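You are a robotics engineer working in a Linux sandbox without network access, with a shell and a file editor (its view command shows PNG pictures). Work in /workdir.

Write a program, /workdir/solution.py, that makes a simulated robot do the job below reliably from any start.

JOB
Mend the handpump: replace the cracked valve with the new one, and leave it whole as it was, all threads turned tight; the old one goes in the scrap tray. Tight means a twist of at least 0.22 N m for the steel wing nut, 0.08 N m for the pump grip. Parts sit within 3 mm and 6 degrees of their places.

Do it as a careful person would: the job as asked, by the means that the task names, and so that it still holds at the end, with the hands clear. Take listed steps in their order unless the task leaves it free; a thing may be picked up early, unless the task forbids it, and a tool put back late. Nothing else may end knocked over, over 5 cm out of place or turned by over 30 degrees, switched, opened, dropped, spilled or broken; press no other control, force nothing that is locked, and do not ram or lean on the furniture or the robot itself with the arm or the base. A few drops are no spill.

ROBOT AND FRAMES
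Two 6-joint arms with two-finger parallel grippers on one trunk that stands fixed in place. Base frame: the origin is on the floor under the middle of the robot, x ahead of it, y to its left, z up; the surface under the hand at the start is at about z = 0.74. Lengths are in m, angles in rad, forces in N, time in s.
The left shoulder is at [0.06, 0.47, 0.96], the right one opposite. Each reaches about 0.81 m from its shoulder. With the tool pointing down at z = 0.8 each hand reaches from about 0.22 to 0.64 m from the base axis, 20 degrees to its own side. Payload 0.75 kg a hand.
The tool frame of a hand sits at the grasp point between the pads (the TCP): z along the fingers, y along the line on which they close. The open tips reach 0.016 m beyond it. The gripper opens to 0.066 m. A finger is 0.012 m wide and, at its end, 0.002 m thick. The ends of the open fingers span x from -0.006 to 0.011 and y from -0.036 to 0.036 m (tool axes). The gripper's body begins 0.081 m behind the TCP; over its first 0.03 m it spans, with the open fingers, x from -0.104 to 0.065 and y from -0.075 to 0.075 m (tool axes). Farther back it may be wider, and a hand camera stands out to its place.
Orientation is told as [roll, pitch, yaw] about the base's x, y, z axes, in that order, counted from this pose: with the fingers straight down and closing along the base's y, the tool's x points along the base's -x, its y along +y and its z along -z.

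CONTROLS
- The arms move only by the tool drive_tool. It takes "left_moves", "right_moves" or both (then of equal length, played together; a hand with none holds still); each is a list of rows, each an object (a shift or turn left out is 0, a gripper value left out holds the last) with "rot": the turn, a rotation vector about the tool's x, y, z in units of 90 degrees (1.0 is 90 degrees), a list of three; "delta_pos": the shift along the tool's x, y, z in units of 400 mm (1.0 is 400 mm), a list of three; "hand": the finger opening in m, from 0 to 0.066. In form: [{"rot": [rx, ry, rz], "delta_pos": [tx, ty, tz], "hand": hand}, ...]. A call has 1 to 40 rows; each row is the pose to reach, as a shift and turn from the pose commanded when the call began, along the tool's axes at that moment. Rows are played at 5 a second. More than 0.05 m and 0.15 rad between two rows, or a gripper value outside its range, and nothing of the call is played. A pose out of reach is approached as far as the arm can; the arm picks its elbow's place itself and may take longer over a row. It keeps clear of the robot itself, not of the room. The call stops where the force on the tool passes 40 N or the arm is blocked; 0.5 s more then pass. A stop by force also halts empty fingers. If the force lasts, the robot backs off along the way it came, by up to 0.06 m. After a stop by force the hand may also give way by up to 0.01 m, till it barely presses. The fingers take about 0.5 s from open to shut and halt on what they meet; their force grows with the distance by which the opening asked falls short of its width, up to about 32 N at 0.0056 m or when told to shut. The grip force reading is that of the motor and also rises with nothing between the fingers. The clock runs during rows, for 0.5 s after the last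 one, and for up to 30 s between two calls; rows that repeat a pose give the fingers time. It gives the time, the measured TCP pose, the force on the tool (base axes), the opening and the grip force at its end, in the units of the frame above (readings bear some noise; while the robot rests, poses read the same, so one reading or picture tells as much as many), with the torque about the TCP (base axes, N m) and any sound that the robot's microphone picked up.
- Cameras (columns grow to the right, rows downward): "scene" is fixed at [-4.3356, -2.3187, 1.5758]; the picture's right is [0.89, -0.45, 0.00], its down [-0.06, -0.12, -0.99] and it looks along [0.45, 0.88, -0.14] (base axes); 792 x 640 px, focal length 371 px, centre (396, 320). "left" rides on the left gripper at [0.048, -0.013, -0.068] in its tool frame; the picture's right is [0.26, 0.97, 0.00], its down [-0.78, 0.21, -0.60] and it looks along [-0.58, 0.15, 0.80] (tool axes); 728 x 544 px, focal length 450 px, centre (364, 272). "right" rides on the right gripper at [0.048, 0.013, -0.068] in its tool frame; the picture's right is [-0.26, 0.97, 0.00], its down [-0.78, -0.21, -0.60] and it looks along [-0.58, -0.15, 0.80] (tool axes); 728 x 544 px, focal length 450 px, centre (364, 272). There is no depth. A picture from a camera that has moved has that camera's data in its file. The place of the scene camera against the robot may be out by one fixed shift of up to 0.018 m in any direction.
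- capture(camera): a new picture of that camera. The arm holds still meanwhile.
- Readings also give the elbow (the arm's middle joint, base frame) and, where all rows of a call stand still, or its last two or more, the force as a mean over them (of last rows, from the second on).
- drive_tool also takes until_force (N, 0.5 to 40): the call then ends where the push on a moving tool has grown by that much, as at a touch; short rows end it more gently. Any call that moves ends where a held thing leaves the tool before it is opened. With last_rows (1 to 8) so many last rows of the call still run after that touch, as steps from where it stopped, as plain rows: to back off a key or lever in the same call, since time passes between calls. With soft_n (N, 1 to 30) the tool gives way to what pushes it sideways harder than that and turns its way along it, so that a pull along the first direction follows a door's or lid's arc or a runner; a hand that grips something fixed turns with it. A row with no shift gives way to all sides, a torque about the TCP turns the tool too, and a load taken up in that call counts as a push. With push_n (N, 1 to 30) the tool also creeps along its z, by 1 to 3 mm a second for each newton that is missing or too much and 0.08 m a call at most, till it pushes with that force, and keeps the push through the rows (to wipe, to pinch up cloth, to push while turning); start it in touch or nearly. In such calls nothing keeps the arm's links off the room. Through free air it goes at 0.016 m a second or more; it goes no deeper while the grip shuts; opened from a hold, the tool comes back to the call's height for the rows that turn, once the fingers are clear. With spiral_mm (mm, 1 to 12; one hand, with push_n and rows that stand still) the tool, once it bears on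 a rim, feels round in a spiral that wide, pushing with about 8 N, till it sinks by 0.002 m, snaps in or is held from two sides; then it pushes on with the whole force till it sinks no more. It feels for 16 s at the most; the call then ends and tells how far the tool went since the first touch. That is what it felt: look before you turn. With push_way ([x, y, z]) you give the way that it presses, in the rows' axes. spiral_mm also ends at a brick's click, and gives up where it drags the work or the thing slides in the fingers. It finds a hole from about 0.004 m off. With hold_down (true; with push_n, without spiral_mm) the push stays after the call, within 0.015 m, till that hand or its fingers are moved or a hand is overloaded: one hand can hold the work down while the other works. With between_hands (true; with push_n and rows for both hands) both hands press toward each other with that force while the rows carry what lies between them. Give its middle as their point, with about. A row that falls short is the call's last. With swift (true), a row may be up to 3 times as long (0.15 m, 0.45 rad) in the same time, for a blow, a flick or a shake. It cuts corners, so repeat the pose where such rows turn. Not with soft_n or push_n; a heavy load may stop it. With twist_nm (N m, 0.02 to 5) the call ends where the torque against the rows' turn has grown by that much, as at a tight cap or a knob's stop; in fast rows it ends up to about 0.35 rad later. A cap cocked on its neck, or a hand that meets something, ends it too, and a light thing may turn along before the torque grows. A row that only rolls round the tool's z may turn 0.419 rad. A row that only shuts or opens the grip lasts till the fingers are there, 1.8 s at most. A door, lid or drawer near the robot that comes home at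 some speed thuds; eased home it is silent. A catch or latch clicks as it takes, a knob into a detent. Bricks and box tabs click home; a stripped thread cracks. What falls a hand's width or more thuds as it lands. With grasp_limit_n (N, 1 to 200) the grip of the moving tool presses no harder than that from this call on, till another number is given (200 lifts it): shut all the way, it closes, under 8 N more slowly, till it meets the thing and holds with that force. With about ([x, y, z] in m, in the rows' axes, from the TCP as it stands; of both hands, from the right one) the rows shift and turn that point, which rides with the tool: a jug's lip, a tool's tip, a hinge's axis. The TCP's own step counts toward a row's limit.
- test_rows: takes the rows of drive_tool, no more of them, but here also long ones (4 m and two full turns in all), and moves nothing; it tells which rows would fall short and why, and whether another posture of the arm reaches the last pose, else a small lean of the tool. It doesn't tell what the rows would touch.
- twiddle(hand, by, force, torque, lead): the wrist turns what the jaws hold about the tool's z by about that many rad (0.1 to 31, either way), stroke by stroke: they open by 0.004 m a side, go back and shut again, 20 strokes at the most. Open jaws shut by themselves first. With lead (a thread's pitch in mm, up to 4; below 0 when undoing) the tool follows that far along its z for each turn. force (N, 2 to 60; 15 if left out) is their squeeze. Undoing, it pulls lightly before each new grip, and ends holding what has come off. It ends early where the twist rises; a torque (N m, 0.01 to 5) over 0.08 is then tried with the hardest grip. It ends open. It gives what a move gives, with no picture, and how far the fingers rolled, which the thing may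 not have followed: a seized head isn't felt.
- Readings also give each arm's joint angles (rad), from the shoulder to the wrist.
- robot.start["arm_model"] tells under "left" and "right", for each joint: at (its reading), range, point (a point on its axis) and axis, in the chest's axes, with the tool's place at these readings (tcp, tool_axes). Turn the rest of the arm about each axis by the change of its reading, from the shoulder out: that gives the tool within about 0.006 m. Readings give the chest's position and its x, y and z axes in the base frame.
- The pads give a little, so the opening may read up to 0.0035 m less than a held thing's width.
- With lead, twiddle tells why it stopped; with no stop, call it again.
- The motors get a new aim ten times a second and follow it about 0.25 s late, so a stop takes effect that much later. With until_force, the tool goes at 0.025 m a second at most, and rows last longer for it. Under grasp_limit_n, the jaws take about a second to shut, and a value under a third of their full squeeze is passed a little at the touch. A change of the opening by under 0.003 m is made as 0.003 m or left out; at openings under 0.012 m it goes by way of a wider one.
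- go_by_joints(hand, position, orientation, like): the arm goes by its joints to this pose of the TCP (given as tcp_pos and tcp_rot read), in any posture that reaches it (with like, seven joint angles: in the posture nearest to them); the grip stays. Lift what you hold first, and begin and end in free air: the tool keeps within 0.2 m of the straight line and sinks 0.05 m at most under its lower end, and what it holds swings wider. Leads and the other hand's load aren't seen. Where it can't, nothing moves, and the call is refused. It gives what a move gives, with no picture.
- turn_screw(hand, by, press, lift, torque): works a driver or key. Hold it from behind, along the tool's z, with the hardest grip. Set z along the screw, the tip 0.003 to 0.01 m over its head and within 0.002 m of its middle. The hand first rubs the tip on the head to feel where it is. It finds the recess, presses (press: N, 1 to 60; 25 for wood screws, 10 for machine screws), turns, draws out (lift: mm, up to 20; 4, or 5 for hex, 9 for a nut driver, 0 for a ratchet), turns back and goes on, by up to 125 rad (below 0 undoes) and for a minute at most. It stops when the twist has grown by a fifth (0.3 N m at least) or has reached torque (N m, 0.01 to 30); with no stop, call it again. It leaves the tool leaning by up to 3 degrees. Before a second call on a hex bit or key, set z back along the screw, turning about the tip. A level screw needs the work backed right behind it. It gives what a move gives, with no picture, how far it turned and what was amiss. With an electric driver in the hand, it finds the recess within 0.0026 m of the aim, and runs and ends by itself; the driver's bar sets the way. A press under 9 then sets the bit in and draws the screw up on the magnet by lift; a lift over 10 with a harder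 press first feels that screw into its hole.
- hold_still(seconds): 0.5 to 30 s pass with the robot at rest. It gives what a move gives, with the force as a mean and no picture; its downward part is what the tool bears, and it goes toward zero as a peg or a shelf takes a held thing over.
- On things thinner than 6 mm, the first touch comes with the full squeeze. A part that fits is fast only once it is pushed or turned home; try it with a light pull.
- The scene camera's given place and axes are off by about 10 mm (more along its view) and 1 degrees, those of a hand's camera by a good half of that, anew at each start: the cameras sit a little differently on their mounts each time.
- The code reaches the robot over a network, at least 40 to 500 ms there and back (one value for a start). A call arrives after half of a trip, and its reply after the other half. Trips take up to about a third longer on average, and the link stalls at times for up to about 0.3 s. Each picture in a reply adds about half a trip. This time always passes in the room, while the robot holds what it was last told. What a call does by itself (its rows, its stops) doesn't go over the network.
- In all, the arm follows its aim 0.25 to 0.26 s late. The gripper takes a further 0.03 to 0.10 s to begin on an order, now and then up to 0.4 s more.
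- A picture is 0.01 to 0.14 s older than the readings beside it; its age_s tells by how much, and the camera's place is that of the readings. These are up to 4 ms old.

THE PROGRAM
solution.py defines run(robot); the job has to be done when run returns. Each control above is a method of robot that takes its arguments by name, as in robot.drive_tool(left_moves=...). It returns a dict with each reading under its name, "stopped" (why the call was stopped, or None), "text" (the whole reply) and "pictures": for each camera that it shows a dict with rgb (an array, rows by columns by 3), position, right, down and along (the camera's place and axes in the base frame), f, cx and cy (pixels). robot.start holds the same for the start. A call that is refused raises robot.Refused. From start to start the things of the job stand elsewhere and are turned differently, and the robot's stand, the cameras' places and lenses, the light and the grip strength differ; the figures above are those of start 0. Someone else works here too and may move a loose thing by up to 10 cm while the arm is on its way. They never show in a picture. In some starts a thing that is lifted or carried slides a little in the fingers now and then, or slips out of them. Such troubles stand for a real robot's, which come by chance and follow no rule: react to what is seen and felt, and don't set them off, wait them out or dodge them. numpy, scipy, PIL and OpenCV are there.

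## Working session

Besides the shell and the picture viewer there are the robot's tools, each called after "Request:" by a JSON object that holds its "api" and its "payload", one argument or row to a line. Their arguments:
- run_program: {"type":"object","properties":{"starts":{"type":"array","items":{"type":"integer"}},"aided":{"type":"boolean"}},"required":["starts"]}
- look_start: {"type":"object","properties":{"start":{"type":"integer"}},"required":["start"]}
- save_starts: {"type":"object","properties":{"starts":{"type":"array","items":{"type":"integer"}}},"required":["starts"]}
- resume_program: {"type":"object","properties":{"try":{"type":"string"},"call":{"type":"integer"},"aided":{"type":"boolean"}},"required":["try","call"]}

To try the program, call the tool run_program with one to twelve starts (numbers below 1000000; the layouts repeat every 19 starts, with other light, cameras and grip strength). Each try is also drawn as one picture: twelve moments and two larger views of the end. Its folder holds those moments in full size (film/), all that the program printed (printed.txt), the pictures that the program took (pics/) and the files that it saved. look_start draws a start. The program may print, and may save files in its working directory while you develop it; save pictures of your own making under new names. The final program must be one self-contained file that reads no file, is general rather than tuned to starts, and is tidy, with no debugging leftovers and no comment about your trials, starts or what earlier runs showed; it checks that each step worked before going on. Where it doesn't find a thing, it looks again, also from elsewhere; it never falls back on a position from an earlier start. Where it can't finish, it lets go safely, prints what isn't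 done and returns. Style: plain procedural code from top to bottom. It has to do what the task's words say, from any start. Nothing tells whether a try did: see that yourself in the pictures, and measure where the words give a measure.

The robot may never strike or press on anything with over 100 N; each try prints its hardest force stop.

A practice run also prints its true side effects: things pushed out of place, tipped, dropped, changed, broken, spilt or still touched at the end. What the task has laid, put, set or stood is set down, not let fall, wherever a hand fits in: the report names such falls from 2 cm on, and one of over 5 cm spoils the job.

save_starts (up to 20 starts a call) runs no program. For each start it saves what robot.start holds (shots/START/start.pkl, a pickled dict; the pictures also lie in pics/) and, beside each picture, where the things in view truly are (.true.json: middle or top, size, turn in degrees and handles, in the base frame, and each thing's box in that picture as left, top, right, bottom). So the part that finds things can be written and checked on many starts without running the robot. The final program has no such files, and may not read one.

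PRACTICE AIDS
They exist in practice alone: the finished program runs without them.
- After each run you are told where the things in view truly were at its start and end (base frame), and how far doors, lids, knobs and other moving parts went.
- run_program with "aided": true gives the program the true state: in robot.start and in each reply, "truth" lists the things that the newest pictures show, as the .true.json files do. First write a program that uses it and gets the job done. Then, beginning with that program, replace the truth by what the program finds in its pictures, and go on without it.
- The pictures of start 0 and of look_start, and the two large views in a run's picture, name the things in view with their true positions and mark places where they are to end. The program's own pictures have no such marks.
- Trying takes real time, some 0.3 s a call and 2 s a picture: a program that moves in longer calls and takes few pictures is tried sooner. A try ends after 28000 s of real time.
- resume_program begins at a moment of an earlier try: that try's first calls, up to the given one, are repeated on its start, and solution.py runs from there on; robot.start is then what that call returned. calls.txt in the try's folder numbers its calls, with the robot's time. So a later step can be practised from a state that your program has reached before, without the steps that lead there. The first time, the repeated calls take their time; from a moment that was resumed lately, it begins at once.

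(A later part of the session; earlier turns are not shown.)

View /workdir/runs/002_start1/pics/000_left.png

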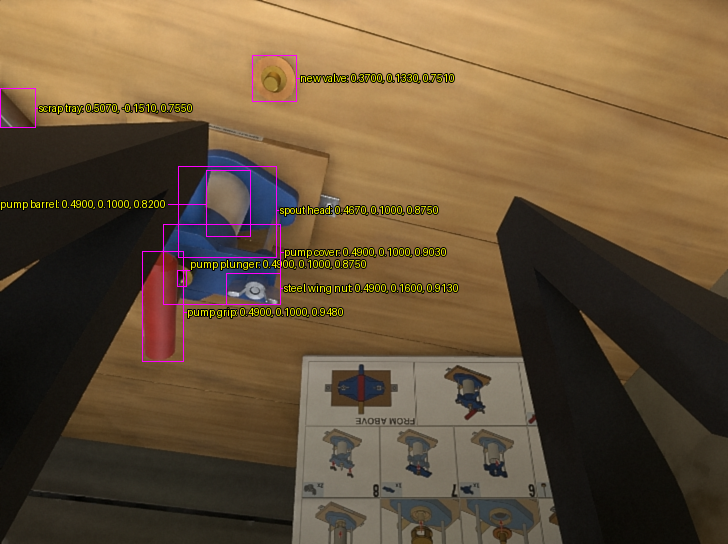

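View /workdir/runs/002_start1/pics/000_right.png

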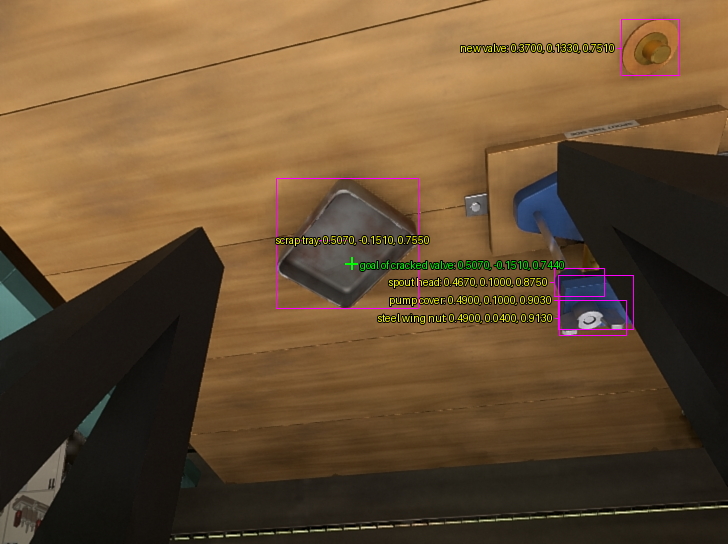

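```bash
cd /workdir; python3 -c "
import json,pickle
for s in range(19):
    d=pickle.load(open(f'shots/{s}/start.pkl','rb'))
    print('==',s,d['left_tcp_pos'],d['right_tcp_pos'],d['chest position'], d['pictures']['scene']['position'], d['pictures']['left']['f'])
    t=json.load(open(f'shots/{s}/pics/000_left.true.json'))
    for x in t['things']:
        print('   ',{k:v for k,v in x.items() if k!='box'})
"
```

```text
== 0 [0.3, 0.7434, 1.0776] [0.2682, -0.1093, 1.0858] [-0.0, -0.0, 0.96] [-4.3356 -2.3187  1.5758] 450.4
    {'name': 'new valve', 'centre': [0.357, -0.06, 0.751], 'size': [0.041, 0.041, 0.023], 'yaw': -46.0, 'tilt': 0, 'foot_top_z': [0.74, 0.763]}
    {'name': 'pump barrel', 'centre': [0.49, 0.1, 0.82], 'size': [0.058, 0.058, 0.09], 'yaw': -90.0, 'tilt': 0, 'foot_top_z': [0.775, 0.865]}
    {'name': 'pump cover', 'centre': [0.49, 0.1, 0.903], 'size': [0.148, 0.068, 0.021], 'yaw': -90.0, 'tilt': 0, 'foot_top_z': [0.893, 0.914]}
    {'name': 'steel wing nut', 'centre': [0.49, 0.04, 0.913], 'size': [0.042, 0.018, 0.022], 'yaw': -90.0, 'tilt': 0, 'foot_top_z': [0.902, 0.923]}
    {'name': 'scrap', 'top': [0.63, -0.2, 0.744], 'size': [0.124, 0.094], 'yaw': -90.0}
== 1 [0.2947, 0.1968, 1.1259] [0.2793, -0.0714, 1.0851] [0.0, -0.0, 0.96] [-0.7037 -2.3984  1.9315] 450.4
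    {'name': 'new valve', 'centre': [0.37, 0.133, 0.751], 'size': [0.041, 0.041, 0.023], 'yaw': -93.0, 'tilt': 0, 'foot_top_z': [0.74, 0.763]}
    {'name': 'pump barrel', 'centre': [0.49, 0.1, 0.82], 'size': [0.058, 0.058, 0.09], 'yaw': -90.0, 'tilt': 0, 'foot_top_z': [0.775, 0.865]}
    {'name': 'pump plunger', 'centre': [0.49, 0.1, 0.875], 'size': [0.049, 0.049, 0.133], 'yaw': -90.0, 'tilt': 0, 'foot_top_z': [0.809, 0.942]}
    {'name': 'spout head', 'centre': [0.467, 0.1, 0.875], 'size': [0.142, 0.114, 0.035], 'yaw': -90.0, 'tilt': 0, 'foot_top_z': [0.858, 0.893]}
    {'name': 'pump cover', 'centre': [0.49, 0.1, 0.903], 'size': [0.148, 0.068, 0.021], 'yaw': -90.0, 'tilt': 0, 'foot_top_z': [0.893, 0.914]}
    {'name': 'steel wing nut', 'centre': [0.49, 0.16, 0.913], 'size': [0.042, 0.018, 0.022], 'yaw': -90.0, 'tilt': 0, 'foot_top_z': [0.902, 0.923]}
    {'name': 'steel wing nut', 'centre': [0.49, 0.04, 0.913], 'size': [0.042, 0.018, 0.022], 'yaw': -90.0, 'tilt': 0, 'foot_top_z': [0.902, 0.923]}
    {'name': 'pump grip', 'centre': [0.49, 0.1, 0.948], 'size': [0.022, 0.09, 0.033], 'yaw': -90.0, 'tilt': 0, 'foot_top_z': [0.932, 0.965]}
    {'name': 'scrap', 'top': [0.507, -0.151, 0.744], 'size': [0.124, 0.094], 'yaw': 131.0}
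    {'name': 'scrap tray', 'centre': [0.507, -0.151, 0.755], 'size': [0.13, 0.1, 0.03], 'yaw': 131.0, 'tilt': 0, 'foot_top_z': [0.74, 0.77]}
== 2 [0.3265, 0.2627, 1.087] [0.2848, -0.0446, 1.0849] [0.0001, 0.0002, 0.9599] [-4.6178 -2.0973  1.5326] 450.4
    {'name': 'new valve', 'centre': [0.299, 0.103, 0.751], 'size': [0.041, 0.041, 0.023], 'yaw': 49.0, 'tilt': 0, 'foot_top_z': [0.74, 0.763]}
    {'name': 'pump barrel', 'centre': [0.49, 0.2, 0.82], 'size': [0.058, 0.058, 0.09], 'yaw': -90.0, 'tilt': 0, 'foot_top_z': [0.775, 0.865]}
    {'name': 'spout head', 'centre': [0.467, 0.2, 0.875], 'size': [0.142, 0.114, 0.035], 'yaw': -90.0, 'tilt': 0, 'foot_top_z': [0.858, 0.893]}
    {'name': 'pump cover', 'centre': [0.49, 0.2, 0.903], 'size': [0.148, 0.068, 0.021], 'yaw': -90.0, 'tilt': 0, 'foot_top_z': [0.893, 0.914]}
    {'name': 'steel wing nut', 'centre': [0.49, 0.26, 0.913], 'size': [0.042, 0.018, 0.022], 'yaw': -90.0, 'tilt': 0, 'foot_top_z': [0.902, 0.923]}
    {'name': 'pump grip', 'centre': [0.49, 0.2, 0.948], 'size': [0.022, 0.09, 0.033], 'yaw': -90.0, 'tilt': 0, 'foot_top_z': [0.932, 0.965]}
    {'name': 'scrap', 'top': [0.505, -0.087, 0.744], 'size': [0.124, 0.094], 'yaw': 25.0}
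    {'name': 'scrap tray', 'centre': [0.505, -0.087, 0.755], 'size': [0.13, 0.1, 0.03], 'yaw': 25.0, 'tilt': 0, 'foot_top_z': [0.74, 0.77]}
== 3 [0.2684, 0.2321, 1.1557] [0.2861, -0.0341, 1.0846] [0.0001, -0.0001, 0.96] [-4.5707 -2.1047  1.8356] 450.4
    {'name': 'new valve', 'centre': [0.365, 0.164, 0.751], 'size': [0.041, 0.041, 0.023], 'yaw': -94.0, 'tilt': 0, 'foot_top_z': [0.74, 0.763]}
    {'name': 'pump barrel', 'centre': [0.49, 0.15, 0.82], 'size': [0.058, 0.058, 0.09], 'yaw': -90.0, 'tilt': 0, 'foot_top_z': [0.775, 0.865]}
    {'name': 'spout head', 'centre': [0.467, 0.15, 0.875], 'size': [0.142, 0.114, 0.035], 'yaw': -90.0, 'tilt': 0, 'foot_top_z': [0.858, 0.893]}
    {'name': 'pump cover', 'centre': [0.49, 0.15, 0.903], 'size': [0.148, 0.068, 0.021], 'yaw': -90.0, 'tilt': 0, 'foot_top_z': [0.893, 0.914]}
    {'name': 'steel wing nut', 'centre': [0.49, 0.21, 0.913], 'size': [0.042, 0.018, 0.022], 'yaw': -90.0, 'tilt': 0, 'foot_top_z': [0.902, 0.923]}
    {'name': 'pump grip', 'centre': [0.49, 0.15, 0.948], 'size': [0.022, 0.09, 0.033], 'yaw': -90.0, 'tilt': 0, 'foot_top_z': [0.932, 0.965]}
    {'name': 'scrap', 'top': [0.63, -0.15, 0.744], 'size': [0.124, 0.094], 'yaw': -90.0}
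== 4 [0.3453, 0.4033, 1.1393] [0.3005, -0.4703, 1.1565] [0.0, 0.0, 0.96] [-0.5599 -2.5632  1.6865] 450.4
    {'name': 'new valve', 'centre': [0.296, 0.049, 0.751], 'size': [0.041, 0.041, 0.023], 'yaw': 68.0, 'tilt': 0, 'foot_top_z': [0.74, 0.763]}
    {'name': 'pump barrel', 'centre': [0.49, 0.3, 0.82], 'size': [0.058, 0.058, 0.09], 'yaw': -90.0, 'tilt': 0, 'foot_top_z': [0.775, 0.865]}
    {'name': 'spout head', 'centre': [0.467, 0.3, 0.875], 'size': [0.142, 0.114, 0.035], 'yaw': -90.0, 'tilt': 0, 'foot_top_z': [0.858, 0.893]}
    {'name': 'pump cover', 'centre': [0.49, 0.3, 0.903], 'size': [0.148, 0.068, 0.021], 'yaw': -90.0, 'tilt': 0, 'foot_top_z': [0.893, 0.914]}
    {'name': 'steel wing nut', 'centre': [0.49, 0.36, 0.913], 'size': [0.042, 0.018, 0.022], 'yaw': -90.0, 'tilt': 0, 'foot_top_z': [0.902, 0.923]}
    {'name': 'steel wing nut', 'centre': [0.49, 0.24, 0.913], 'size': [0.042, 0.018, 0.022], 'yaw': -90.0, 'tilt': 0, 'foot_top_z': [0.902, 0.923]}
    {'name': 'pump grip', 'centre': [0.49, 0.3, 0.948], 'size': [0.022, 0.09, 0.033], 'yaw': -90.0, 'tilt': 0, 'foot_top_z': [0.932, 0.965]}
== 5 [0.2974, 0.2957, 1.1586] [0.3004, -0.4704, 1.1556] [0.0, 0.0, 0.9599] [ 0.1468 -2.0862  1.7921] 450.4
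    {'name': 'new valve', 'centre': [0.609, 0.187, 0.751], 'size': [0.041, 0.041, 0.023], 'yaw': -113.0, 'tilt': 0, 'foot_top_z': [0.74, 0.763]}
    {'name': 'pump barrel', 'centre': [0.49, 0.2, 0.82], 'size': [0.058, 0.058, 0.09], 'yaw': -90.0, 'tilt': 0, 'foot_top_z': [0.775, 0.865]}
    {'name': 'spout head', 'centre': [0.467, 0.2, 0.875], 'size': [0.142, 0.114, 0.035], 'yaw': -90.0, 'tilt': 0, 'foot_top_z': [0.858, 0.893]}
    {'name': 'pump cover', 'centre': [0.49, 0.2, 0.903], 'size': [0.148, 0.068, 0.021], 'yaw': -90.0, 'tilt': 0, 'foot_top_z': [0.893, 0.914]}
    {'name': 'steel wing nut', 'centre': [0.49, 0.26, 0.913], 'size': [0.042, 0.018, 0.022], 'yaw': -90.0, 'tilt': 0, 'foot_top_z': [0.902, 0.923]}
    {'name': 'steel wing nut', 'centre': [0.49, 0.14, 0.913], 'size': [0.042, 0.018, 0.022], 'yaw': -90.0, 'tilt': 0, 'foot_top_z': [0.902, 0.923]}
    {'name': 'pump grip', 'centre': [0.49, 0.2, 0.948], 'size': [0.022, 0.09, 0.033], 'yaw': -90.0, 'tilt': 0, 'foot_top_z': [0.932, 0.965]}
    {'name': 'scrap', 'top': [0.435, -0.056, 0.744], 'size': [0.124, 0.094], 'yaw': -123.0}
== 6 [0.2955, 0.196, 1.1286] [0.2769, -0.0818, 1.0848] [0.0001, -0.0, 0.9601] [-5.0574 -1.7839  2.017 ] 450.4
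    {'name': 'new valve', 'centre': [0.567, -0.004, 0.751], 'size': [0.041, 0.041, 0.023], 'yaw': -68.0, 'tilt': 0, 'foot_top_z': [0.74, 0.763]}
    {'name': 'pump barrel', 'centre': [0.49, 0.15, 0.82], 'size': [0.058, 0.058, 0.09], 'yaw': -90.0, 'tilt': 0, 'foot_top_z': [0.775, 0.865]}
    {'name': 'spout head', 'centre': [0.467, 0.15, 0.875], 'size': [0.142, 0.114, 0.035], 'yaw': -90.0, 'tilt': 0, 'foot_top_z': [0.858, 0.893]}
    {'name': 'pump cover', 'centre': [0.49, 0.15, 0.903], 'size': [0.148, 0.068, 0.021], 'yaw': -90.0, 'tilt': 0, 'foot_top_z': [0.893, 0.914]}
    {'name': 'steel wing nut', 'centre': [0.49, 0.21, 0.913], 'size': [0.042, 0.018, 0.022], 'yaw': -90.0, 'tilt': 0, 'foot_top_z': [0.902, 0.923]}
    {'name': 'steel wing nut', 'centre': [0.49, 0.09, 0.913], 'size': [0.042, 0.018, 0.022], 'yaw': -90.0, 'tilt': 0, 'foot_top_z': [0.902, 0.923]}
    {'name': 'pump grip', 'centre': [0.49, 0.15, 0.948], 'size': [0.022, 0.09, 0.033], 'yaw': -90.0, 'tilt': 0, 'foot_top_z': [0.932, 0.965]}
    {'name': 'scrap', 'top': [0.63, -0.15, 0.744], 'size': [0.124, 0.094], 'yaw': -90.0}
== 7 [0.3025, 0.1837, 1.0862] [0.2747, -0.09, 1.1191] [0.0, 0.0001, 0.96] [ 0.1479 -1.3279  2.1595] 450.4
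    {'name': 'new valve', 'centre': [0.392, -0.097, 0.751], 'size': [0.041, 0.041, 0.023], 'yaw': -113.0, 'tilt': 0, 'foot_top_z': [0.74, 0.763]}
    {'name': 'pump barrel', 'centre': [0.49, 0.1, 0.82], 'size': [0.058, 0.058, 0.09], 'yaw': -90.0, 'tilt': 0, 'foot_top_z': [0.775, 0.865]}
    {'name': 'pump plunger', 'centre': [0.49, 0.1, 0.875], 'size': [0.049, 0.049, 0.133], 'yaw': -90.0, 'tilt': 0, 'foot_top_z': [0.809, 0.942]}
    {'name': 'spout head', 'centre': [0.467, 0.1, 0.875], 'size': [0.142, 0.114, 0.035], 'yaw': -90.0, 'tilt': 0, 'foot_top_z': [0.858, 0.893]}
    {'name': 'pump cover', 'centre': [0.49, 0.1, 0.903], 'size': [0.148, 0.068, 0.021], 'yaw': -90.0, 'tilt': 0, 'foot_top_z': [0.893, 0.914]}
    {'name': 'steel wing nut', 'centre': [0.49, 0.16, 0.913], 'size': [0.042, 0.018, 0.022], 'yaw': -90.0, 'tilt': 0, 'foot_top_z': [0.902, 0.923]}
    {'name': 'steel wing nut', 'centre': [0.49, 0.04, 0.913], 'size': [0.042, 0.018, 0.022], 'yaw': -90.0, 'tilt': 0, 'foot_top_z': [0.902, 0.923]}
    {'name': 'pump grip', 'centre': [0.49, 0.1, 0.948], 'size': [0.022, 0.09, 0.033], 'yaw': -90.0, 'tilt': 0, 'foot_top_z': [0.932, 0.965]}
    {'name': 'scrap', 'top': [0.63, -0.2, 0.744], 'size': [0.124, 0.094], 'yaw': -90.0}
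== 8 [0.4281, 0.4124, 1.0862] [0.2818, -0.0608, 1.0848] [-0.0001, -0.0, 0.96] [-5.1415 -2.0752  2.0357] 450.4
    {'name': 'new valve', 'centre': [0.347, 0.163, 0.751], 'size': [0.041, 0.041, 0.023], 'yaw': -174.0, 'tilt': 0, 'foot_top_z': [0.74, 0.763]}
    {'name': 'pump barrel', 'centre': [0.49, 0.15, 0.82], 'size': [0.058, 0.058, 0.09], 'yaw': -90.0, 'tilt': 0, 'foot_top_z': [0.775, 0.865]}
    {'name': 'spout head', 'centre': [0.467, 0.15, 0.875], 'size': [0.142, 0.114, 0.035], 'yaw': -90.0, 'tilt': 0, 'foot_top_z': [0.858, 0.893]}
    {'name': 'pump cover', 'centre': [0.49, 0.15, 0.903], 'size': [0.148, 0.068, 0.021], 'yaw': -90.0, 'tilt': 0, 'foot_top_z': [0.893, 0.914]}
    {'name': 'steel wing nut', 'centre': [0.49, 0.09, 0.913], 'size': [0.042, 0.018, 0.022], 'yaw': -90.0, 'tilt': 0, 'foot_top_z': [0.902, 0.923]}
    {'name': 'scrap', 'top': [0.56, -0.052, 0.744], 'size': [0.124, 0.094], 'yaw': 28.0}
    {'name': 'scrap tray', 'centre': [0.56, -0.052, 0.755], 'size': [0.13, 0.1, 0.03], 'yaw': 28.0, 'tilt': 0, 'foot_top_z': [0.74, 0.77]}
== 9 [0.2921, 0.2004, 1.1274] [0.2786, -0.0747, 1.0846] [0.0001, 0.0002, 0.9599] [-0.1197  0.003   1.4647] 450.4
    {'name': 'new valve', 'centre': [0.377, -0.053, 0.751], 'size': [0.041, 0.041, 0.023], 'yaw': 2.0, 'tilt': 0, 'foot_top_z': [0.74, 0.763]}
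    {'name': 'pump barrel', 'centre': [0.49, 0.1, 0.82], 'size': [0.058, 0.058, 0.09], 'yaw': -90.0, 'tilt': 0, 'foot_top_z': [0.775, 0.865]}
    {'name': 'pump plunger', 'centre': [0.49, 0.1, 0.875], 'size': [0.049, 0.049, 0.133], 'yaw': -90.0, 'tilt': 0, 'foot_top_z': [0.809, 0.942]}
    {'name': 'spout head', 'centre': [0.467, 0.1, 0.875], 'size': [0.142, 0.114, 0.035], 'yaw': -90.0, 'tilt': 0, 'foot_top_z': [0.858, 0.893]}
    {'name': 'pump cover', 'centre': [0.49, 0.1, 0.903], 'size': [0.148, 0.068, 0.021], 'yaw': -90.0, 'tilt': 0, 'foot_top_z': [0.893, 0.914]}
    {'name': 'steel wing nut', 'centre': [0.49, 0.16, 0.913], 'size': [0.042, 0.018, 0.022], 'yaw': -90.0, 'tilt': 0, 'foot_top_z': [0.902, 0.923]}
    {'name': 'steel wing nut', 'centre': [0.49, 0.04, 0.913], 'size': [0.042, 0.018, 0.022], 'yaw': -90.0, 'tilt': 0, 'foot_top_z': [0.902, 0.923]}
    {'name': 'pump grip', 'centre': [0.49, 0.1, 0.948], 'size': [0.022, 0.09, 0.033], 'yaw': -90.0, 'tilt': 0, 'foot_top_z': [0.932, 0.965]}
    {'name': 'scrap', 'top': [0.63, -0.2, 0.744], 'size': [0.124, 0.094], 'yaw': -90.0}
== 10 [0.2887, 0.2046, 1.136] [0.2842, -0.0474, 1.0849] [0.0001, -0.0001, 0.9601] [-0.4941 -2.0071  1.8194] 450.4
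    {'name': 'new valve', 'centre': [0.38, 0.153, 0.751], 'size': [0.041, 0.041, 0.023], 'yaw': -149.0, 'tilt': 0, 'foot_top_z': [0.74, 0.763]}
    {'name': 'pump barrel', 'centre': [0.49, 0.1, 0.82], 'size': [0.058, 0.058, 0.09], 'yaw': -90.0, 'tilt': 0, 'foot_top_z': [0.775, 0.865]}
    {'name': 'pump plunger', 'centre': [0.49, 0.1, 0.875], 'size': [0.049, 0.049, 0.133], 'yaw': -90.0, 'tilt': 0, 'foot_top_z': [0.809, 0.942]}
    {'name': 'spout head', 'centre': [0.467, 0.1, 0.875], 'size': [0.142, 0.114, 0.035], 'yaw': -90.0, 'tilt': 0, 'foot_top_z': [0.858, 0.893]}
    {'name': 'pump cover', 'centre': [0.49, 0.1, 0.903], 'size': [0.148, 0.068, 0.021], 'yaw': -90.0, 'tilt': 0, 'foot_top_z': [0.893, 0.914]}
    {'name': 'steel wing nut', 'centre': [0.49, 0.16, 0.913], 'size': [0.042, 0.018, 0.022], 'yaw': -90.0, 'tilt': 0, 'foot_top_z': [0.902, 0.923]}
    {'name': 'steel wing nut', 'centre': [0.49, 0.04, 0.913], 'size': [0.042, 0.018, 0.022], 'yaw': -90.0, 'tilt': 0, 'foot_top_z': [0.902, 0.923]}
    {'name': 'pump grip', 'centre': [0.49, 0.1, 0.948], 'size': [0.022, 0.09, 0.033], 'yaw': -90.0, 'tilt': 0, 'foot_top_z': [0.932, 0.965]}
    {'name': 'scrap', 'top': [0.63, -0.2, 0.744], 'size': [0.124, 0.094], 'yaw': -90.0}
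== 11 [0.3041, 0.1819, 1.0859] [0.2752, -0.0859, 1.0853] [0.0, -0.0, 0.9599] [-0.1103 -0.0056  1.475 ] 450.4
    {'name': 'new valve', 'centre': [0.382, 0.048, 0.751], 'size': [0.041, 0.041, 0.023], 'yaw': -67.0, 'tilt': 0, 'foot_top_z': [0.74, 0.763]}
    {'name': 'pump barrel', 'centre': [0.49, 0.1, 0.82], 'size': [0.058, 0.058, 0.09], 'yaw': -90.0, 'tilt': 0, 'foot_top_z': [0.775, 0.865]}
    {'name': 'pump plunger', 'centre': [0.49, 0.1, 0.875], 'size': [0.049, 0.049, 0.133], 'yaw': -90.0, 'tilt': 0, 'foot_top_z': [0.809, 0.942]}
    {'name': 'spout head', 'centre': [0.467, 0.1, 0.875], 'size': [0.142, 0.114, 0.035], 'yaw': -90.0, 'tilt': 0, 'foot_top_z': [0.858, 0.893]}
    {'name': 'pump cover', 'centre': [0.49, 0.1, 0.903], 'size': [0.148, 0.068, 0.021], 'yaw': -90.0, 'tilt': 0, 'foot_top_z': [0.893, 0.914]}
    {'name': 'steel wing nut', 'centre': [0.49, 0.16, 0.913], 'size': [0.042, 0.018, 0.022], 'yaw': -90.0, 'tilt': 0, 'foot_top_z': [0.902, 0.923]}
    {'name': 'steel wing nut', 'centre': [0.49, 0.04, 0.913], 'size': [0.042, 0.018, 0.022], 'yaw': -90.0, 'tilt': 0, 'foot_top_z': [0.902, 0.923]}
    {'name': 'pump grip', 'centre': [0.49, 0.1, 0.948], 'size': [0.022, 0.09, 0.033], 'yaw': -90.0, 'tilt': 0, 'foot_top_z': [0.932, 0.965]}
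    {'name': 'scrap', 'top': [0.63, -0.2, 0.744], 'size': [0.124, 0.094], 'yaw': -90.0}
== 12 [0.3053, 0.7385, 1.0747] [0.2751, -0.0882, 1.0854] [-0.0, -0.0001, 0.9601] [ 0.1983 -1.4712  1.5865] 450.4
    {'name': 'new valve', 'centre': [0.41, -0.133, 0.751], 'size': [0.041, 0.041, 0.023], 'yaw': 112.0, 'tilt': 0, 'foot_top_z': [0.74, 0.763]}
    {'name': 'pump barrel', 'centre': [0.49, 0.1, 0.82], 'size': [0.058, 0.058, 0.09], 'yaw': -90.0, 'tilt': 0, 'foot_top_z': [0.775, 0.865]}
    {'name': 'pump plunger', 'centre': [0.49, 0.1, 0.875], 'size': [0.049, 0.049, 0.133], 'yaw': -90.0, 'tilt': 0, 'foot_top_z': [0.809, 0.942]}
    {'name': 'spout head', 'centre': [0.467, 0.1, 0.875], 'size': [0.142, 0.114, 0.035], 'yaw': -90.0, 'tilt': 0, 'foot_top_z': [0.858, 0.893]}
    {'name': 'pump cover', 'centre': [0.49, 0.1, 0.903], 'size': [0.148, 0.068, 0.021], 'yaw': -90.0, 'tilt': 0, 'foot_top_z': [0.893, 0.914]}
    {'name': 'steel wing nut', 'centre': [0.49, 0.16, 0.913], 'size': [0.042, 0.018, 0.022], 'yaw': -90.0, 'tilt': 0, 'foot_top_z': [0.902, 0.923]}
    {'name': 'steel wing nut', 'centre': [0.49, 0.04, 0.913], 'size': [0.042, 0.018, 0.022], 'yaw': -90.0, 'tilt': 0, 'foot_top_z': [0.902, 0.923]}
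    {'name': 'pump grip', 'centre': [0.49, 0.1, 0.948], 'size': [0.022, 0.09, 0.033], 'yaw': -90.0, 'tilt': 0, 'foot_top_z': [0.932, 0.965]}
    {'name': 'scrap', 'top': [0.63, -0.2, 0.744], 'size': [0.124, 0.094], 'yaw': -90.0}
== 13 [0.3048, 0.7391, 1.0751] [0.2807, -0.0684, 1.1074] [-0.0002, 0.0001, 0.9599] [-0.7675 -2.429   2.2099] 450.4
    {'name': 'new valve', 'centre': [0.403, -0.125, 0.751], 'size': [0.041, 0.041, 0.023], 'yaw': 29.0, 'tilt': 0, 'foot_top_z': [0.74, 0.763]}
    {'name': 'pump barrel', 'centre': [0.49, 0.1, 0.82], 'size': [0.058, 0.058, 0.09], 'yaw': -90.0, 'tilt': 0, 'foot_top_z': [0.775, 0.865]}
    {'name': 'spout head', 'centre': [0.467, 0.1, 0.875], 'size': [0.142, 0.114, 0.035], 'yaw': -90.0, 'tilt': 0, 'foot_top_z': [0.858, 0.893]}
    {'name': 'pump cover', 'centre': [0.49, 0.1, 0.903], 'size': [0.148, 0.068, 0.021], 'yaw': -90.0, 'tilt': 0, 'foot_top_z': [0.893, 0.914]}
    {'name': 'steel wing nut', 'centre': [0.49, 0.04, 0.913], 'size': [0.042, 0.018, 0.022], 'yaw': -90.0, 'tilt': 0, 'foot_top_z': [0.902, 0.923]}
    {'name': 'pump grip', 'centre': [0.49, 0.1, 0.948], 'size': [0.022, 0.09, 0.033], 'yaw': -90.0, 'tilt': 0, 'foot_top_z': [0.932, 0.965]}
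    {'name': 'scrap', 'top': [0.63, -0.2, 0.744], 'size': [0.124, 0.094], 'yaw': -90.0}
== 14 [0.2999, 0.743, 1.0759] [0.2825, -0.0597, 1.0849] [0.0002, -0.0001, 0.9601] [ 0.3138 -1.3526  1.7177] 450.4
    {'name': 'new valve', 'centre': [0.434, -0.052, 0.751], 'size': [0.041, 0.041, 0.023], 'yaw': 81.0, 'tilt': 0, 'foot_top_z': [0.74, 0.763]}
    {'name': 'pump barrel', 'centre': [0.49, 0.1, 0.82], 'size': [0.058, 0.058, 0.09], 'yaw': -90.0, 'tilt': 0, 'foot_top_z': [0.775, 0.865]}
    {'name': 'pump plunger', 'centre': [0.49, 0.1, 0.875], 'size': [0.049, 0.049, 0.133], 'yaw': -90.0, 'tilt': 0, 'foot_top_z': [0.809, 0.942]}
    {'name': 'spout head', 'centre': [0.467, 0.1, 0.875], 'size': [0.142, 0.114, 0.035], 'yaw': -90.0, 'tilt': 0, 'foot_top_z': [0.858, 0.893]}
    {'name': 'pump cover', 'centre': [0.49, 0.1, 0.903], 'size': [0.148, 0.068, 0.021], 'yaw': -90.0, 'tilt': 0, 'foot_top_z': [0.893, 0.914]}
    {'name': 'steel wing nut', 'centre': [0.49, 0.04, 0.913], 'size': [0.042, 0.018, 0.022], 'yaw': -90.0, 'tilt': 0, 'foot_top_z': [0.902, 0.923]}
    {'name': 'pump grip', 'centre': [0.49, 0.1, 0.948], 'size': [0.022, 0.09, 0.033], 'yaw': -90.0, 'tilt': 0, 'foot_top_z': [0.932, 0.965]}
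    {'name': 'scrap', 'top': [0.63, -0.2, 0.744], 'size': [0.124, 0.094], 'yaw': -90.0}
== 15 [0.3121, 0.1687, 1.1128] [0.2712, -0.1008, 1.0854] [0.0001, -0.0, 0.96] [-0.6837 -2.4011  2.1715] 450.4
    {'name': 'new valve', 'centre': [0.318, 0.051, 0.751], 'size': [0.041, 0.041, 0.023], 'yaw': 125.0, 'tilt': 0, 'foot_top_z': [0.74, 0.763]}
    {'name': 'pump barrel', 'centre': [0.49, 0.1, 0.82], 'size': [0.058, 0.058, 0.09], 'yaw': -90.0, 'tilt': 0, 'foot_top_z': [0.775, 0.865]}
    {'name': 'pump plunger', 'centre': [0.49, 0.1, 0.875], 'size': [0.049, 0.049, 0.133], 'yaw': -90.0, 'tilt': 0, 'foot_top_z': [0.809, 0.942]}
    {'name': 'spout head', 'centre': [0.467, 0.1, 0.875], 'size': [0.142, 0.114, 0.035], 'yaw': -90.0, 'tilt': 0, 'foot_top_z': [0.858, 0.893]}
    {'name': 'pump cover', 'centre': [0.49, 0.1, 0.903], 'size': [0.148, 0.068, 0.021], 'yaw': -90.0, 'tilt': 0, 'foot_top_z': [0.893, 0.914]}
    {'name': 'steel wing nut', 'centre': [0.49, 0.16, 0.913], 'size': [0.042, 0.018, 0.022], 'yaw': -90.0, 'tilt': 0, 'foot_top_z': [0.902, 0.923]}
    {'name': 'steel wing nut', 'centre': [0.49, 0.04, 0.913], 'size': [0.042, 0.018, 0.022], 'yaw': -90.0, 'tilt': 0, 'foot_top_z': [0.902, 0.923]}
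    {'name': 'pump grip', 'centre': [0.49, 0.1, 0.948], 'size': [0.022, 0.09, 0.033], 'yaw': -90.0, 'tilt': 0, 'foot_top_z': [0.932, 0.965]}
    {'name': 'scrap', 'top': [0.63, -0.2, 0.744], 'size': [0.124, 0.094], 'yaw': -90.0}
== 16 [0.2983, 0.191, 1.087] [0.2734, -0.0926, 1.1091] [0.0002, 0.0, 0.9601] [-1.2806 -3.5019  2.2662] 450.4
    {'name': 'new valve', 'centre': [0.395, -0.109, 0.751], 'size': [0.041, 0.041, 0.023], 'yaw': -18.0, 'tilt': 0, 'foot_top_z': [0.74, 0.763]}
    {'name': 'pump barrel', 'centre': [0.49, 0.1, 0.82], 'size': [0.058, 0.058, 0.09], 'yaw': -90.0, 'tilt': 0, 'foot_top_z': [0.775, 0.865]}
    {'name': 'pump plunger', 'centre': [0.49, 0.1, 0.875], 'size': [0.049, 0.049, 0.133], 'yaw': -90.0, 'tilt': 0, 'foot_top_z': [0.809, 0.942]}
    {'name': 'spout head', 'centre': [0.467, 0.1, 0.875], 'size': [0.142, 0.114, 0.035], 'yaw': -90.0, 'tilt': 0, 'foot_top_z': [0.858, 0.893]}
    {'name': 'pump cover', 'centre': [0.49, 0.1, 0.903], 'size': [0.148, 0.068, 0.021], 'yaw': -90.0, 'tilt': 0, 'foot_top_z': [0.893, 0.914]}
    {'name': 'steel wing nut', 'centre': [0.49, 0.16, 0.913], 'size': [0.042, 0.018, 0.022], 'yaw': -90.0, 'tilt': 0, 'foot_top_z': [0.902, 0.923]}
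    {'name': 'pump grip', 'centre': [0.49, 0.1, 0.948], 'size': [0.022, 0.09, 0.033], 'yaw': -90.0, 'tilt': 0, 'foot_top_z': [0.932, 0.965]}
    {'name': 'scrap', 'top': [0.544, -0.11, 0.744], 'size': [0.124, 0.094], 'yaw': -127.0}
== 17 [0.3022, 0.1853, 1.0867] [0.2812, -0.0643, 1.1111] [-0.0, -0.0, 0.9601] [-4.0627 -2.1252  2.2728] 450.4
    {'name': 'new valve', 'centre': [0.409, -0.093, 0.751], 'size': [0.041, 0.041, 0.023], 'yaw': -82.0, 'tilt': 0, 'foot_top_z': [0.74, 0.763]}
    {'name': 'pump barrel', 'centre': [0.49, 0.1, 0.82], 'size': [0.058, 0.058, 0.09], 'yaw': -90.0, 'tilt': 0, 'foot_top_z': [0.775, 0.865]}
    {'name': 'spout head', 'centre': [0.467, 0.1, 0.875], 'size': [0.142, 0.114, 0.035], 'yaw': -90.0, 'tilt': 0, 'foot_top_z': [0.858, 0.893]}
    {'name': 'pump cover', 'centre': [0.49, 0.1, 0.903], 'size': [0.148, 0.068, 0.021], 'yaw': -90.0, 'tilt': 0, 'foot_top_z': [0.893, 0.914]}
    {'name': 'steel wing nut', 'centre': [0.49, 0.16, 0.913], 'size': [0.042, 0.018, 0.022], 'yaw': -90.0, 'tilt': 0, 'foot_top_z': [0.902, 0.923]}
    {'name': 'steel wing nut', 'centre': [0.49, 0.04, 0.913], 'size': [0.042, 0.018, 0.022], 'yaw': -90.0, 'tilt': 0, 'foot_top_z': [0.902, 0.923]}
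    {'name': 'pump grip', 'centre': [0.49, 0.1, 0.948], 'size': [0.022, 0.09, 0.033], 'yaw': -90.0, 'tilt': 0, 'foot_top_z': [0.932, 0.965]}
    {'name': 'scrap', 'top': [0.545, -0.089, 0.744], 'size': [0.124, 0.094], 'yaw': 177.0}
    {'name': 'scrap tray', 'centre': [0.545, -0.089, 0.755], 'size': [0.13, 0.1, 0.03], 'yaw': 177.0, 'tilt': 0, 'foot_top_z': [0.74, 0.77]}
== 18 [0.2959, 0.1948, 1.0863] [0.2827, -0.0553, 1.0849] [0.0001, -0.0, 0.96] [ 0.0559 -1.4987  1.9173] 450.4
    {'name': 'new valve', 'centre': [0.441, -0.02, 0.751], 'size': [0.041, 0.041, 0.023], 'yaw': 71.0, 'tilt': 0, 'foot_top_z': [0.74, 0.763]}
    {'name': 'pump barrel', 'centre': [0.49, 0.15, 0.82], 'size': [0.058, 0.058, 0.09], 'yaw': -90.0, 'tilt': 0, 'foot_top_z': [0.775, 0.865]}
    {'name': 'spout head', 'centre': [0.467, 0.15, 0.875], 'size': [0.142, 0.114, 0.035], 'yaw': -90.0, 'tilt': 0, 'foot_top_z': [0.858, 0.893]}
    {'name': 'pump cover', 'centre': [0.49, 0.15, 0.903], 'size': [0.148, 0.068, 0.021], 'yaw': -90.0, 'tilt': 0, 'foot_top_z': [0.893, 0.914]}
    {'name': 'steel wing nut', 'centre': [0.49, 0.21, 0.913], 'size': [0.042, 0.018, 0.022], 'yaw': -90.0, 'tilt': 0, 'foot_top_z': [0.902, 0.923]}
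    {'name': 'steel wing nut', 'centre': [0.49, 0.09, 0.913], 'size': [0.042, 0.018, 0.022], 'yaw': -90.0, 'tilt': 0, 'foot_top_z': [0.902, 0.923]}
    {'name': 'pump grip', 'centre': [0.49, 0.15, 0.948], 'size': [0.022, 0.09, 0.033], 'yaw': -90.0, 'tilt': 0, 'foot_top_z': [0.932, 0.965]}
    {'name': 'scrap', 'top': [0.63, -0.15, 0.744], 'size': [0.124, 0.094], 'yaw': -90.0}
```

```bash
cd /workdir; mkdir -p v; python3 -c "
from PIL import Image
import numpy as np
for name,rng in (('a',range(0,6)),('b',range(6,12)),('c',range(12,19))):
    W=Image.new('RGB',(364*4+0,272*4))
    for i,s in enumerate(rng):
        for j,c in enumerate(['left','right']):
            im=Image.open(f'shots/{s}/pics/000_{c}.png').rotate(180).resize((364,272))
            W.paste(im,((i%2)*728+j*364,(i//2)*272))
    W.save(f'v/m_{name}.png')
W=Image.new('RGB',(396*5,320*4))
for s in range(19):
    W.paste(Image.open(f'shots/{s}/pics/000_scene.png').resize((396,320)),((s%5)*396,(s//5)*320))
W.save('v/scenes.png')
"
```

```text
(no output)
```

View /workdir/v/m_a.png

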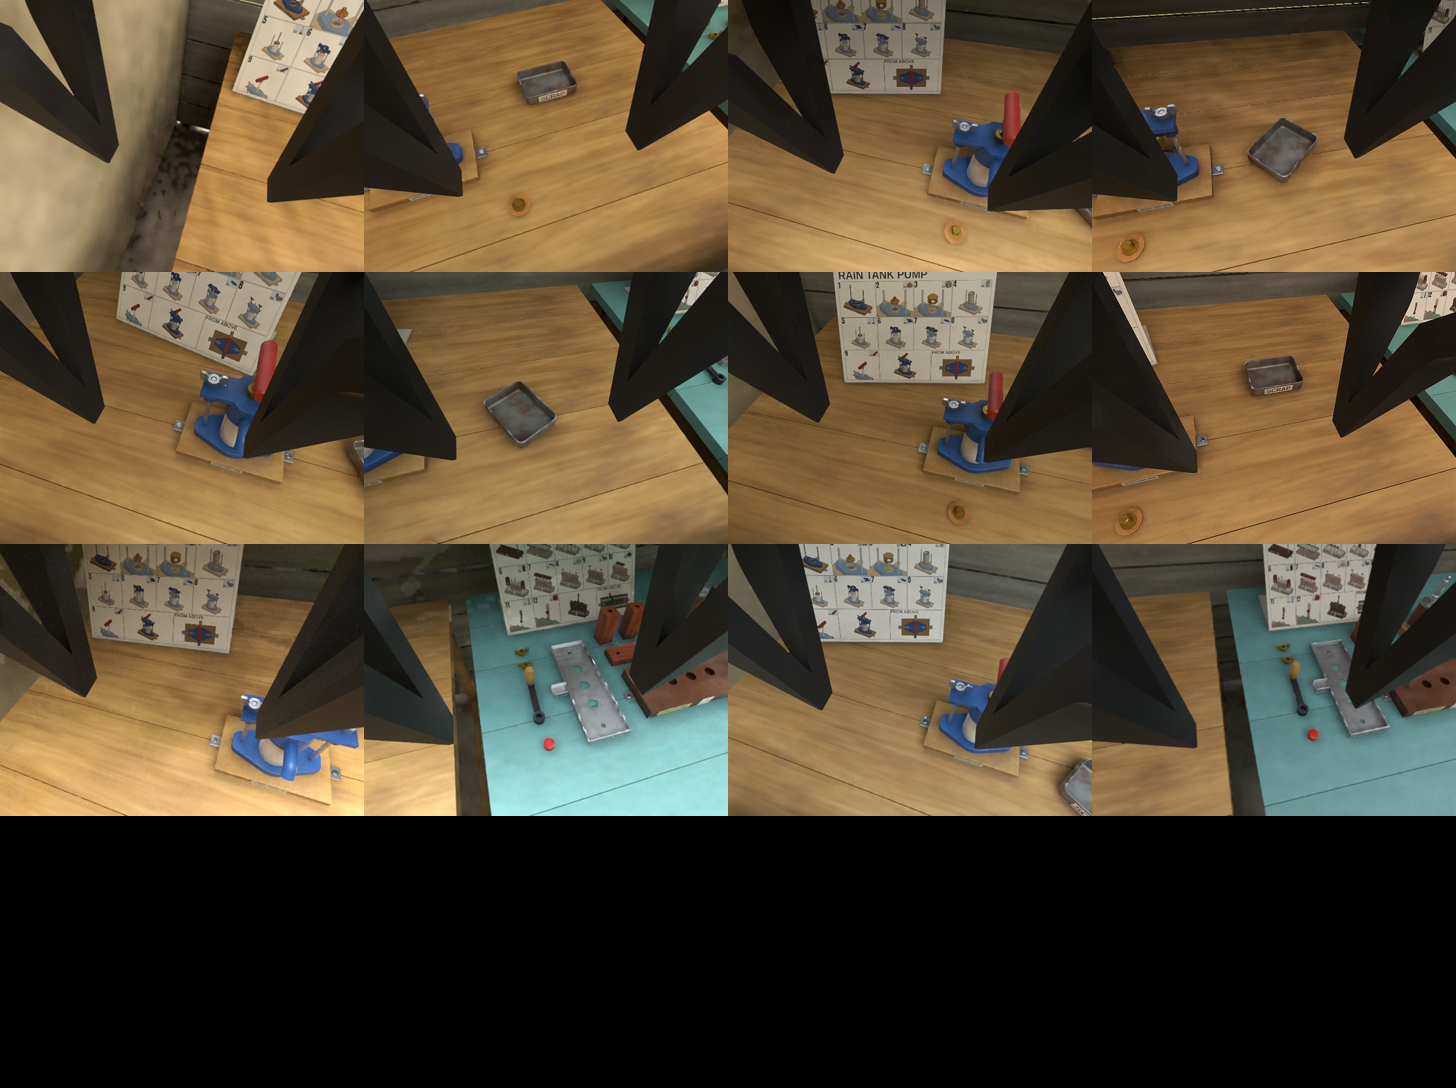

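View /workdir/v/scenes.png

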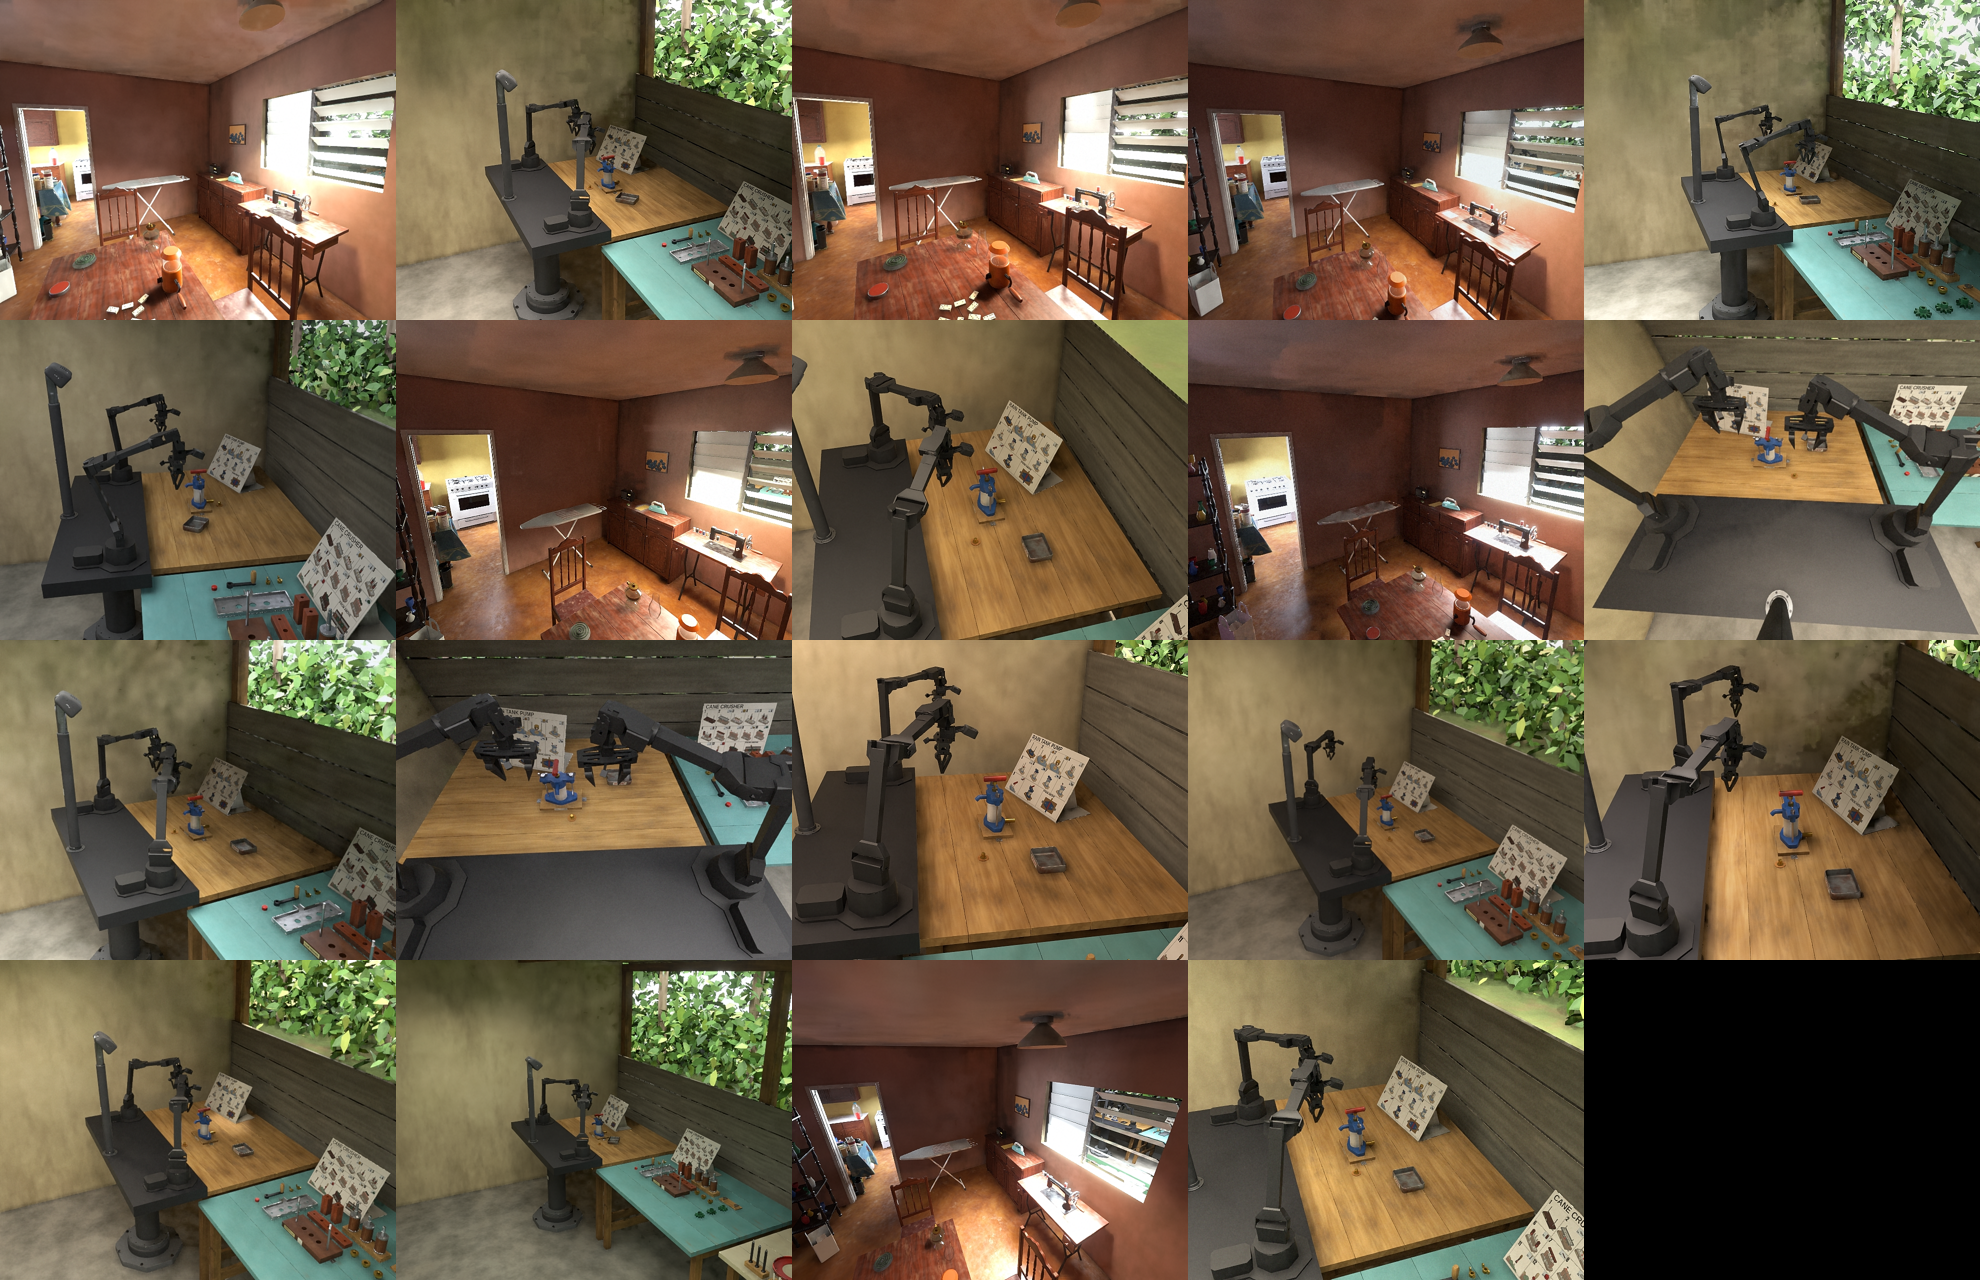

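```bash
cd /workdir; python3 -c "
from PIL import Image
im=Image.open('shots/3/pics/000_left.png').rotate(180)
im.resize((1456,1088),Image.LANCZOS).save('v/t.png')
"
```

```text
(no output)
```

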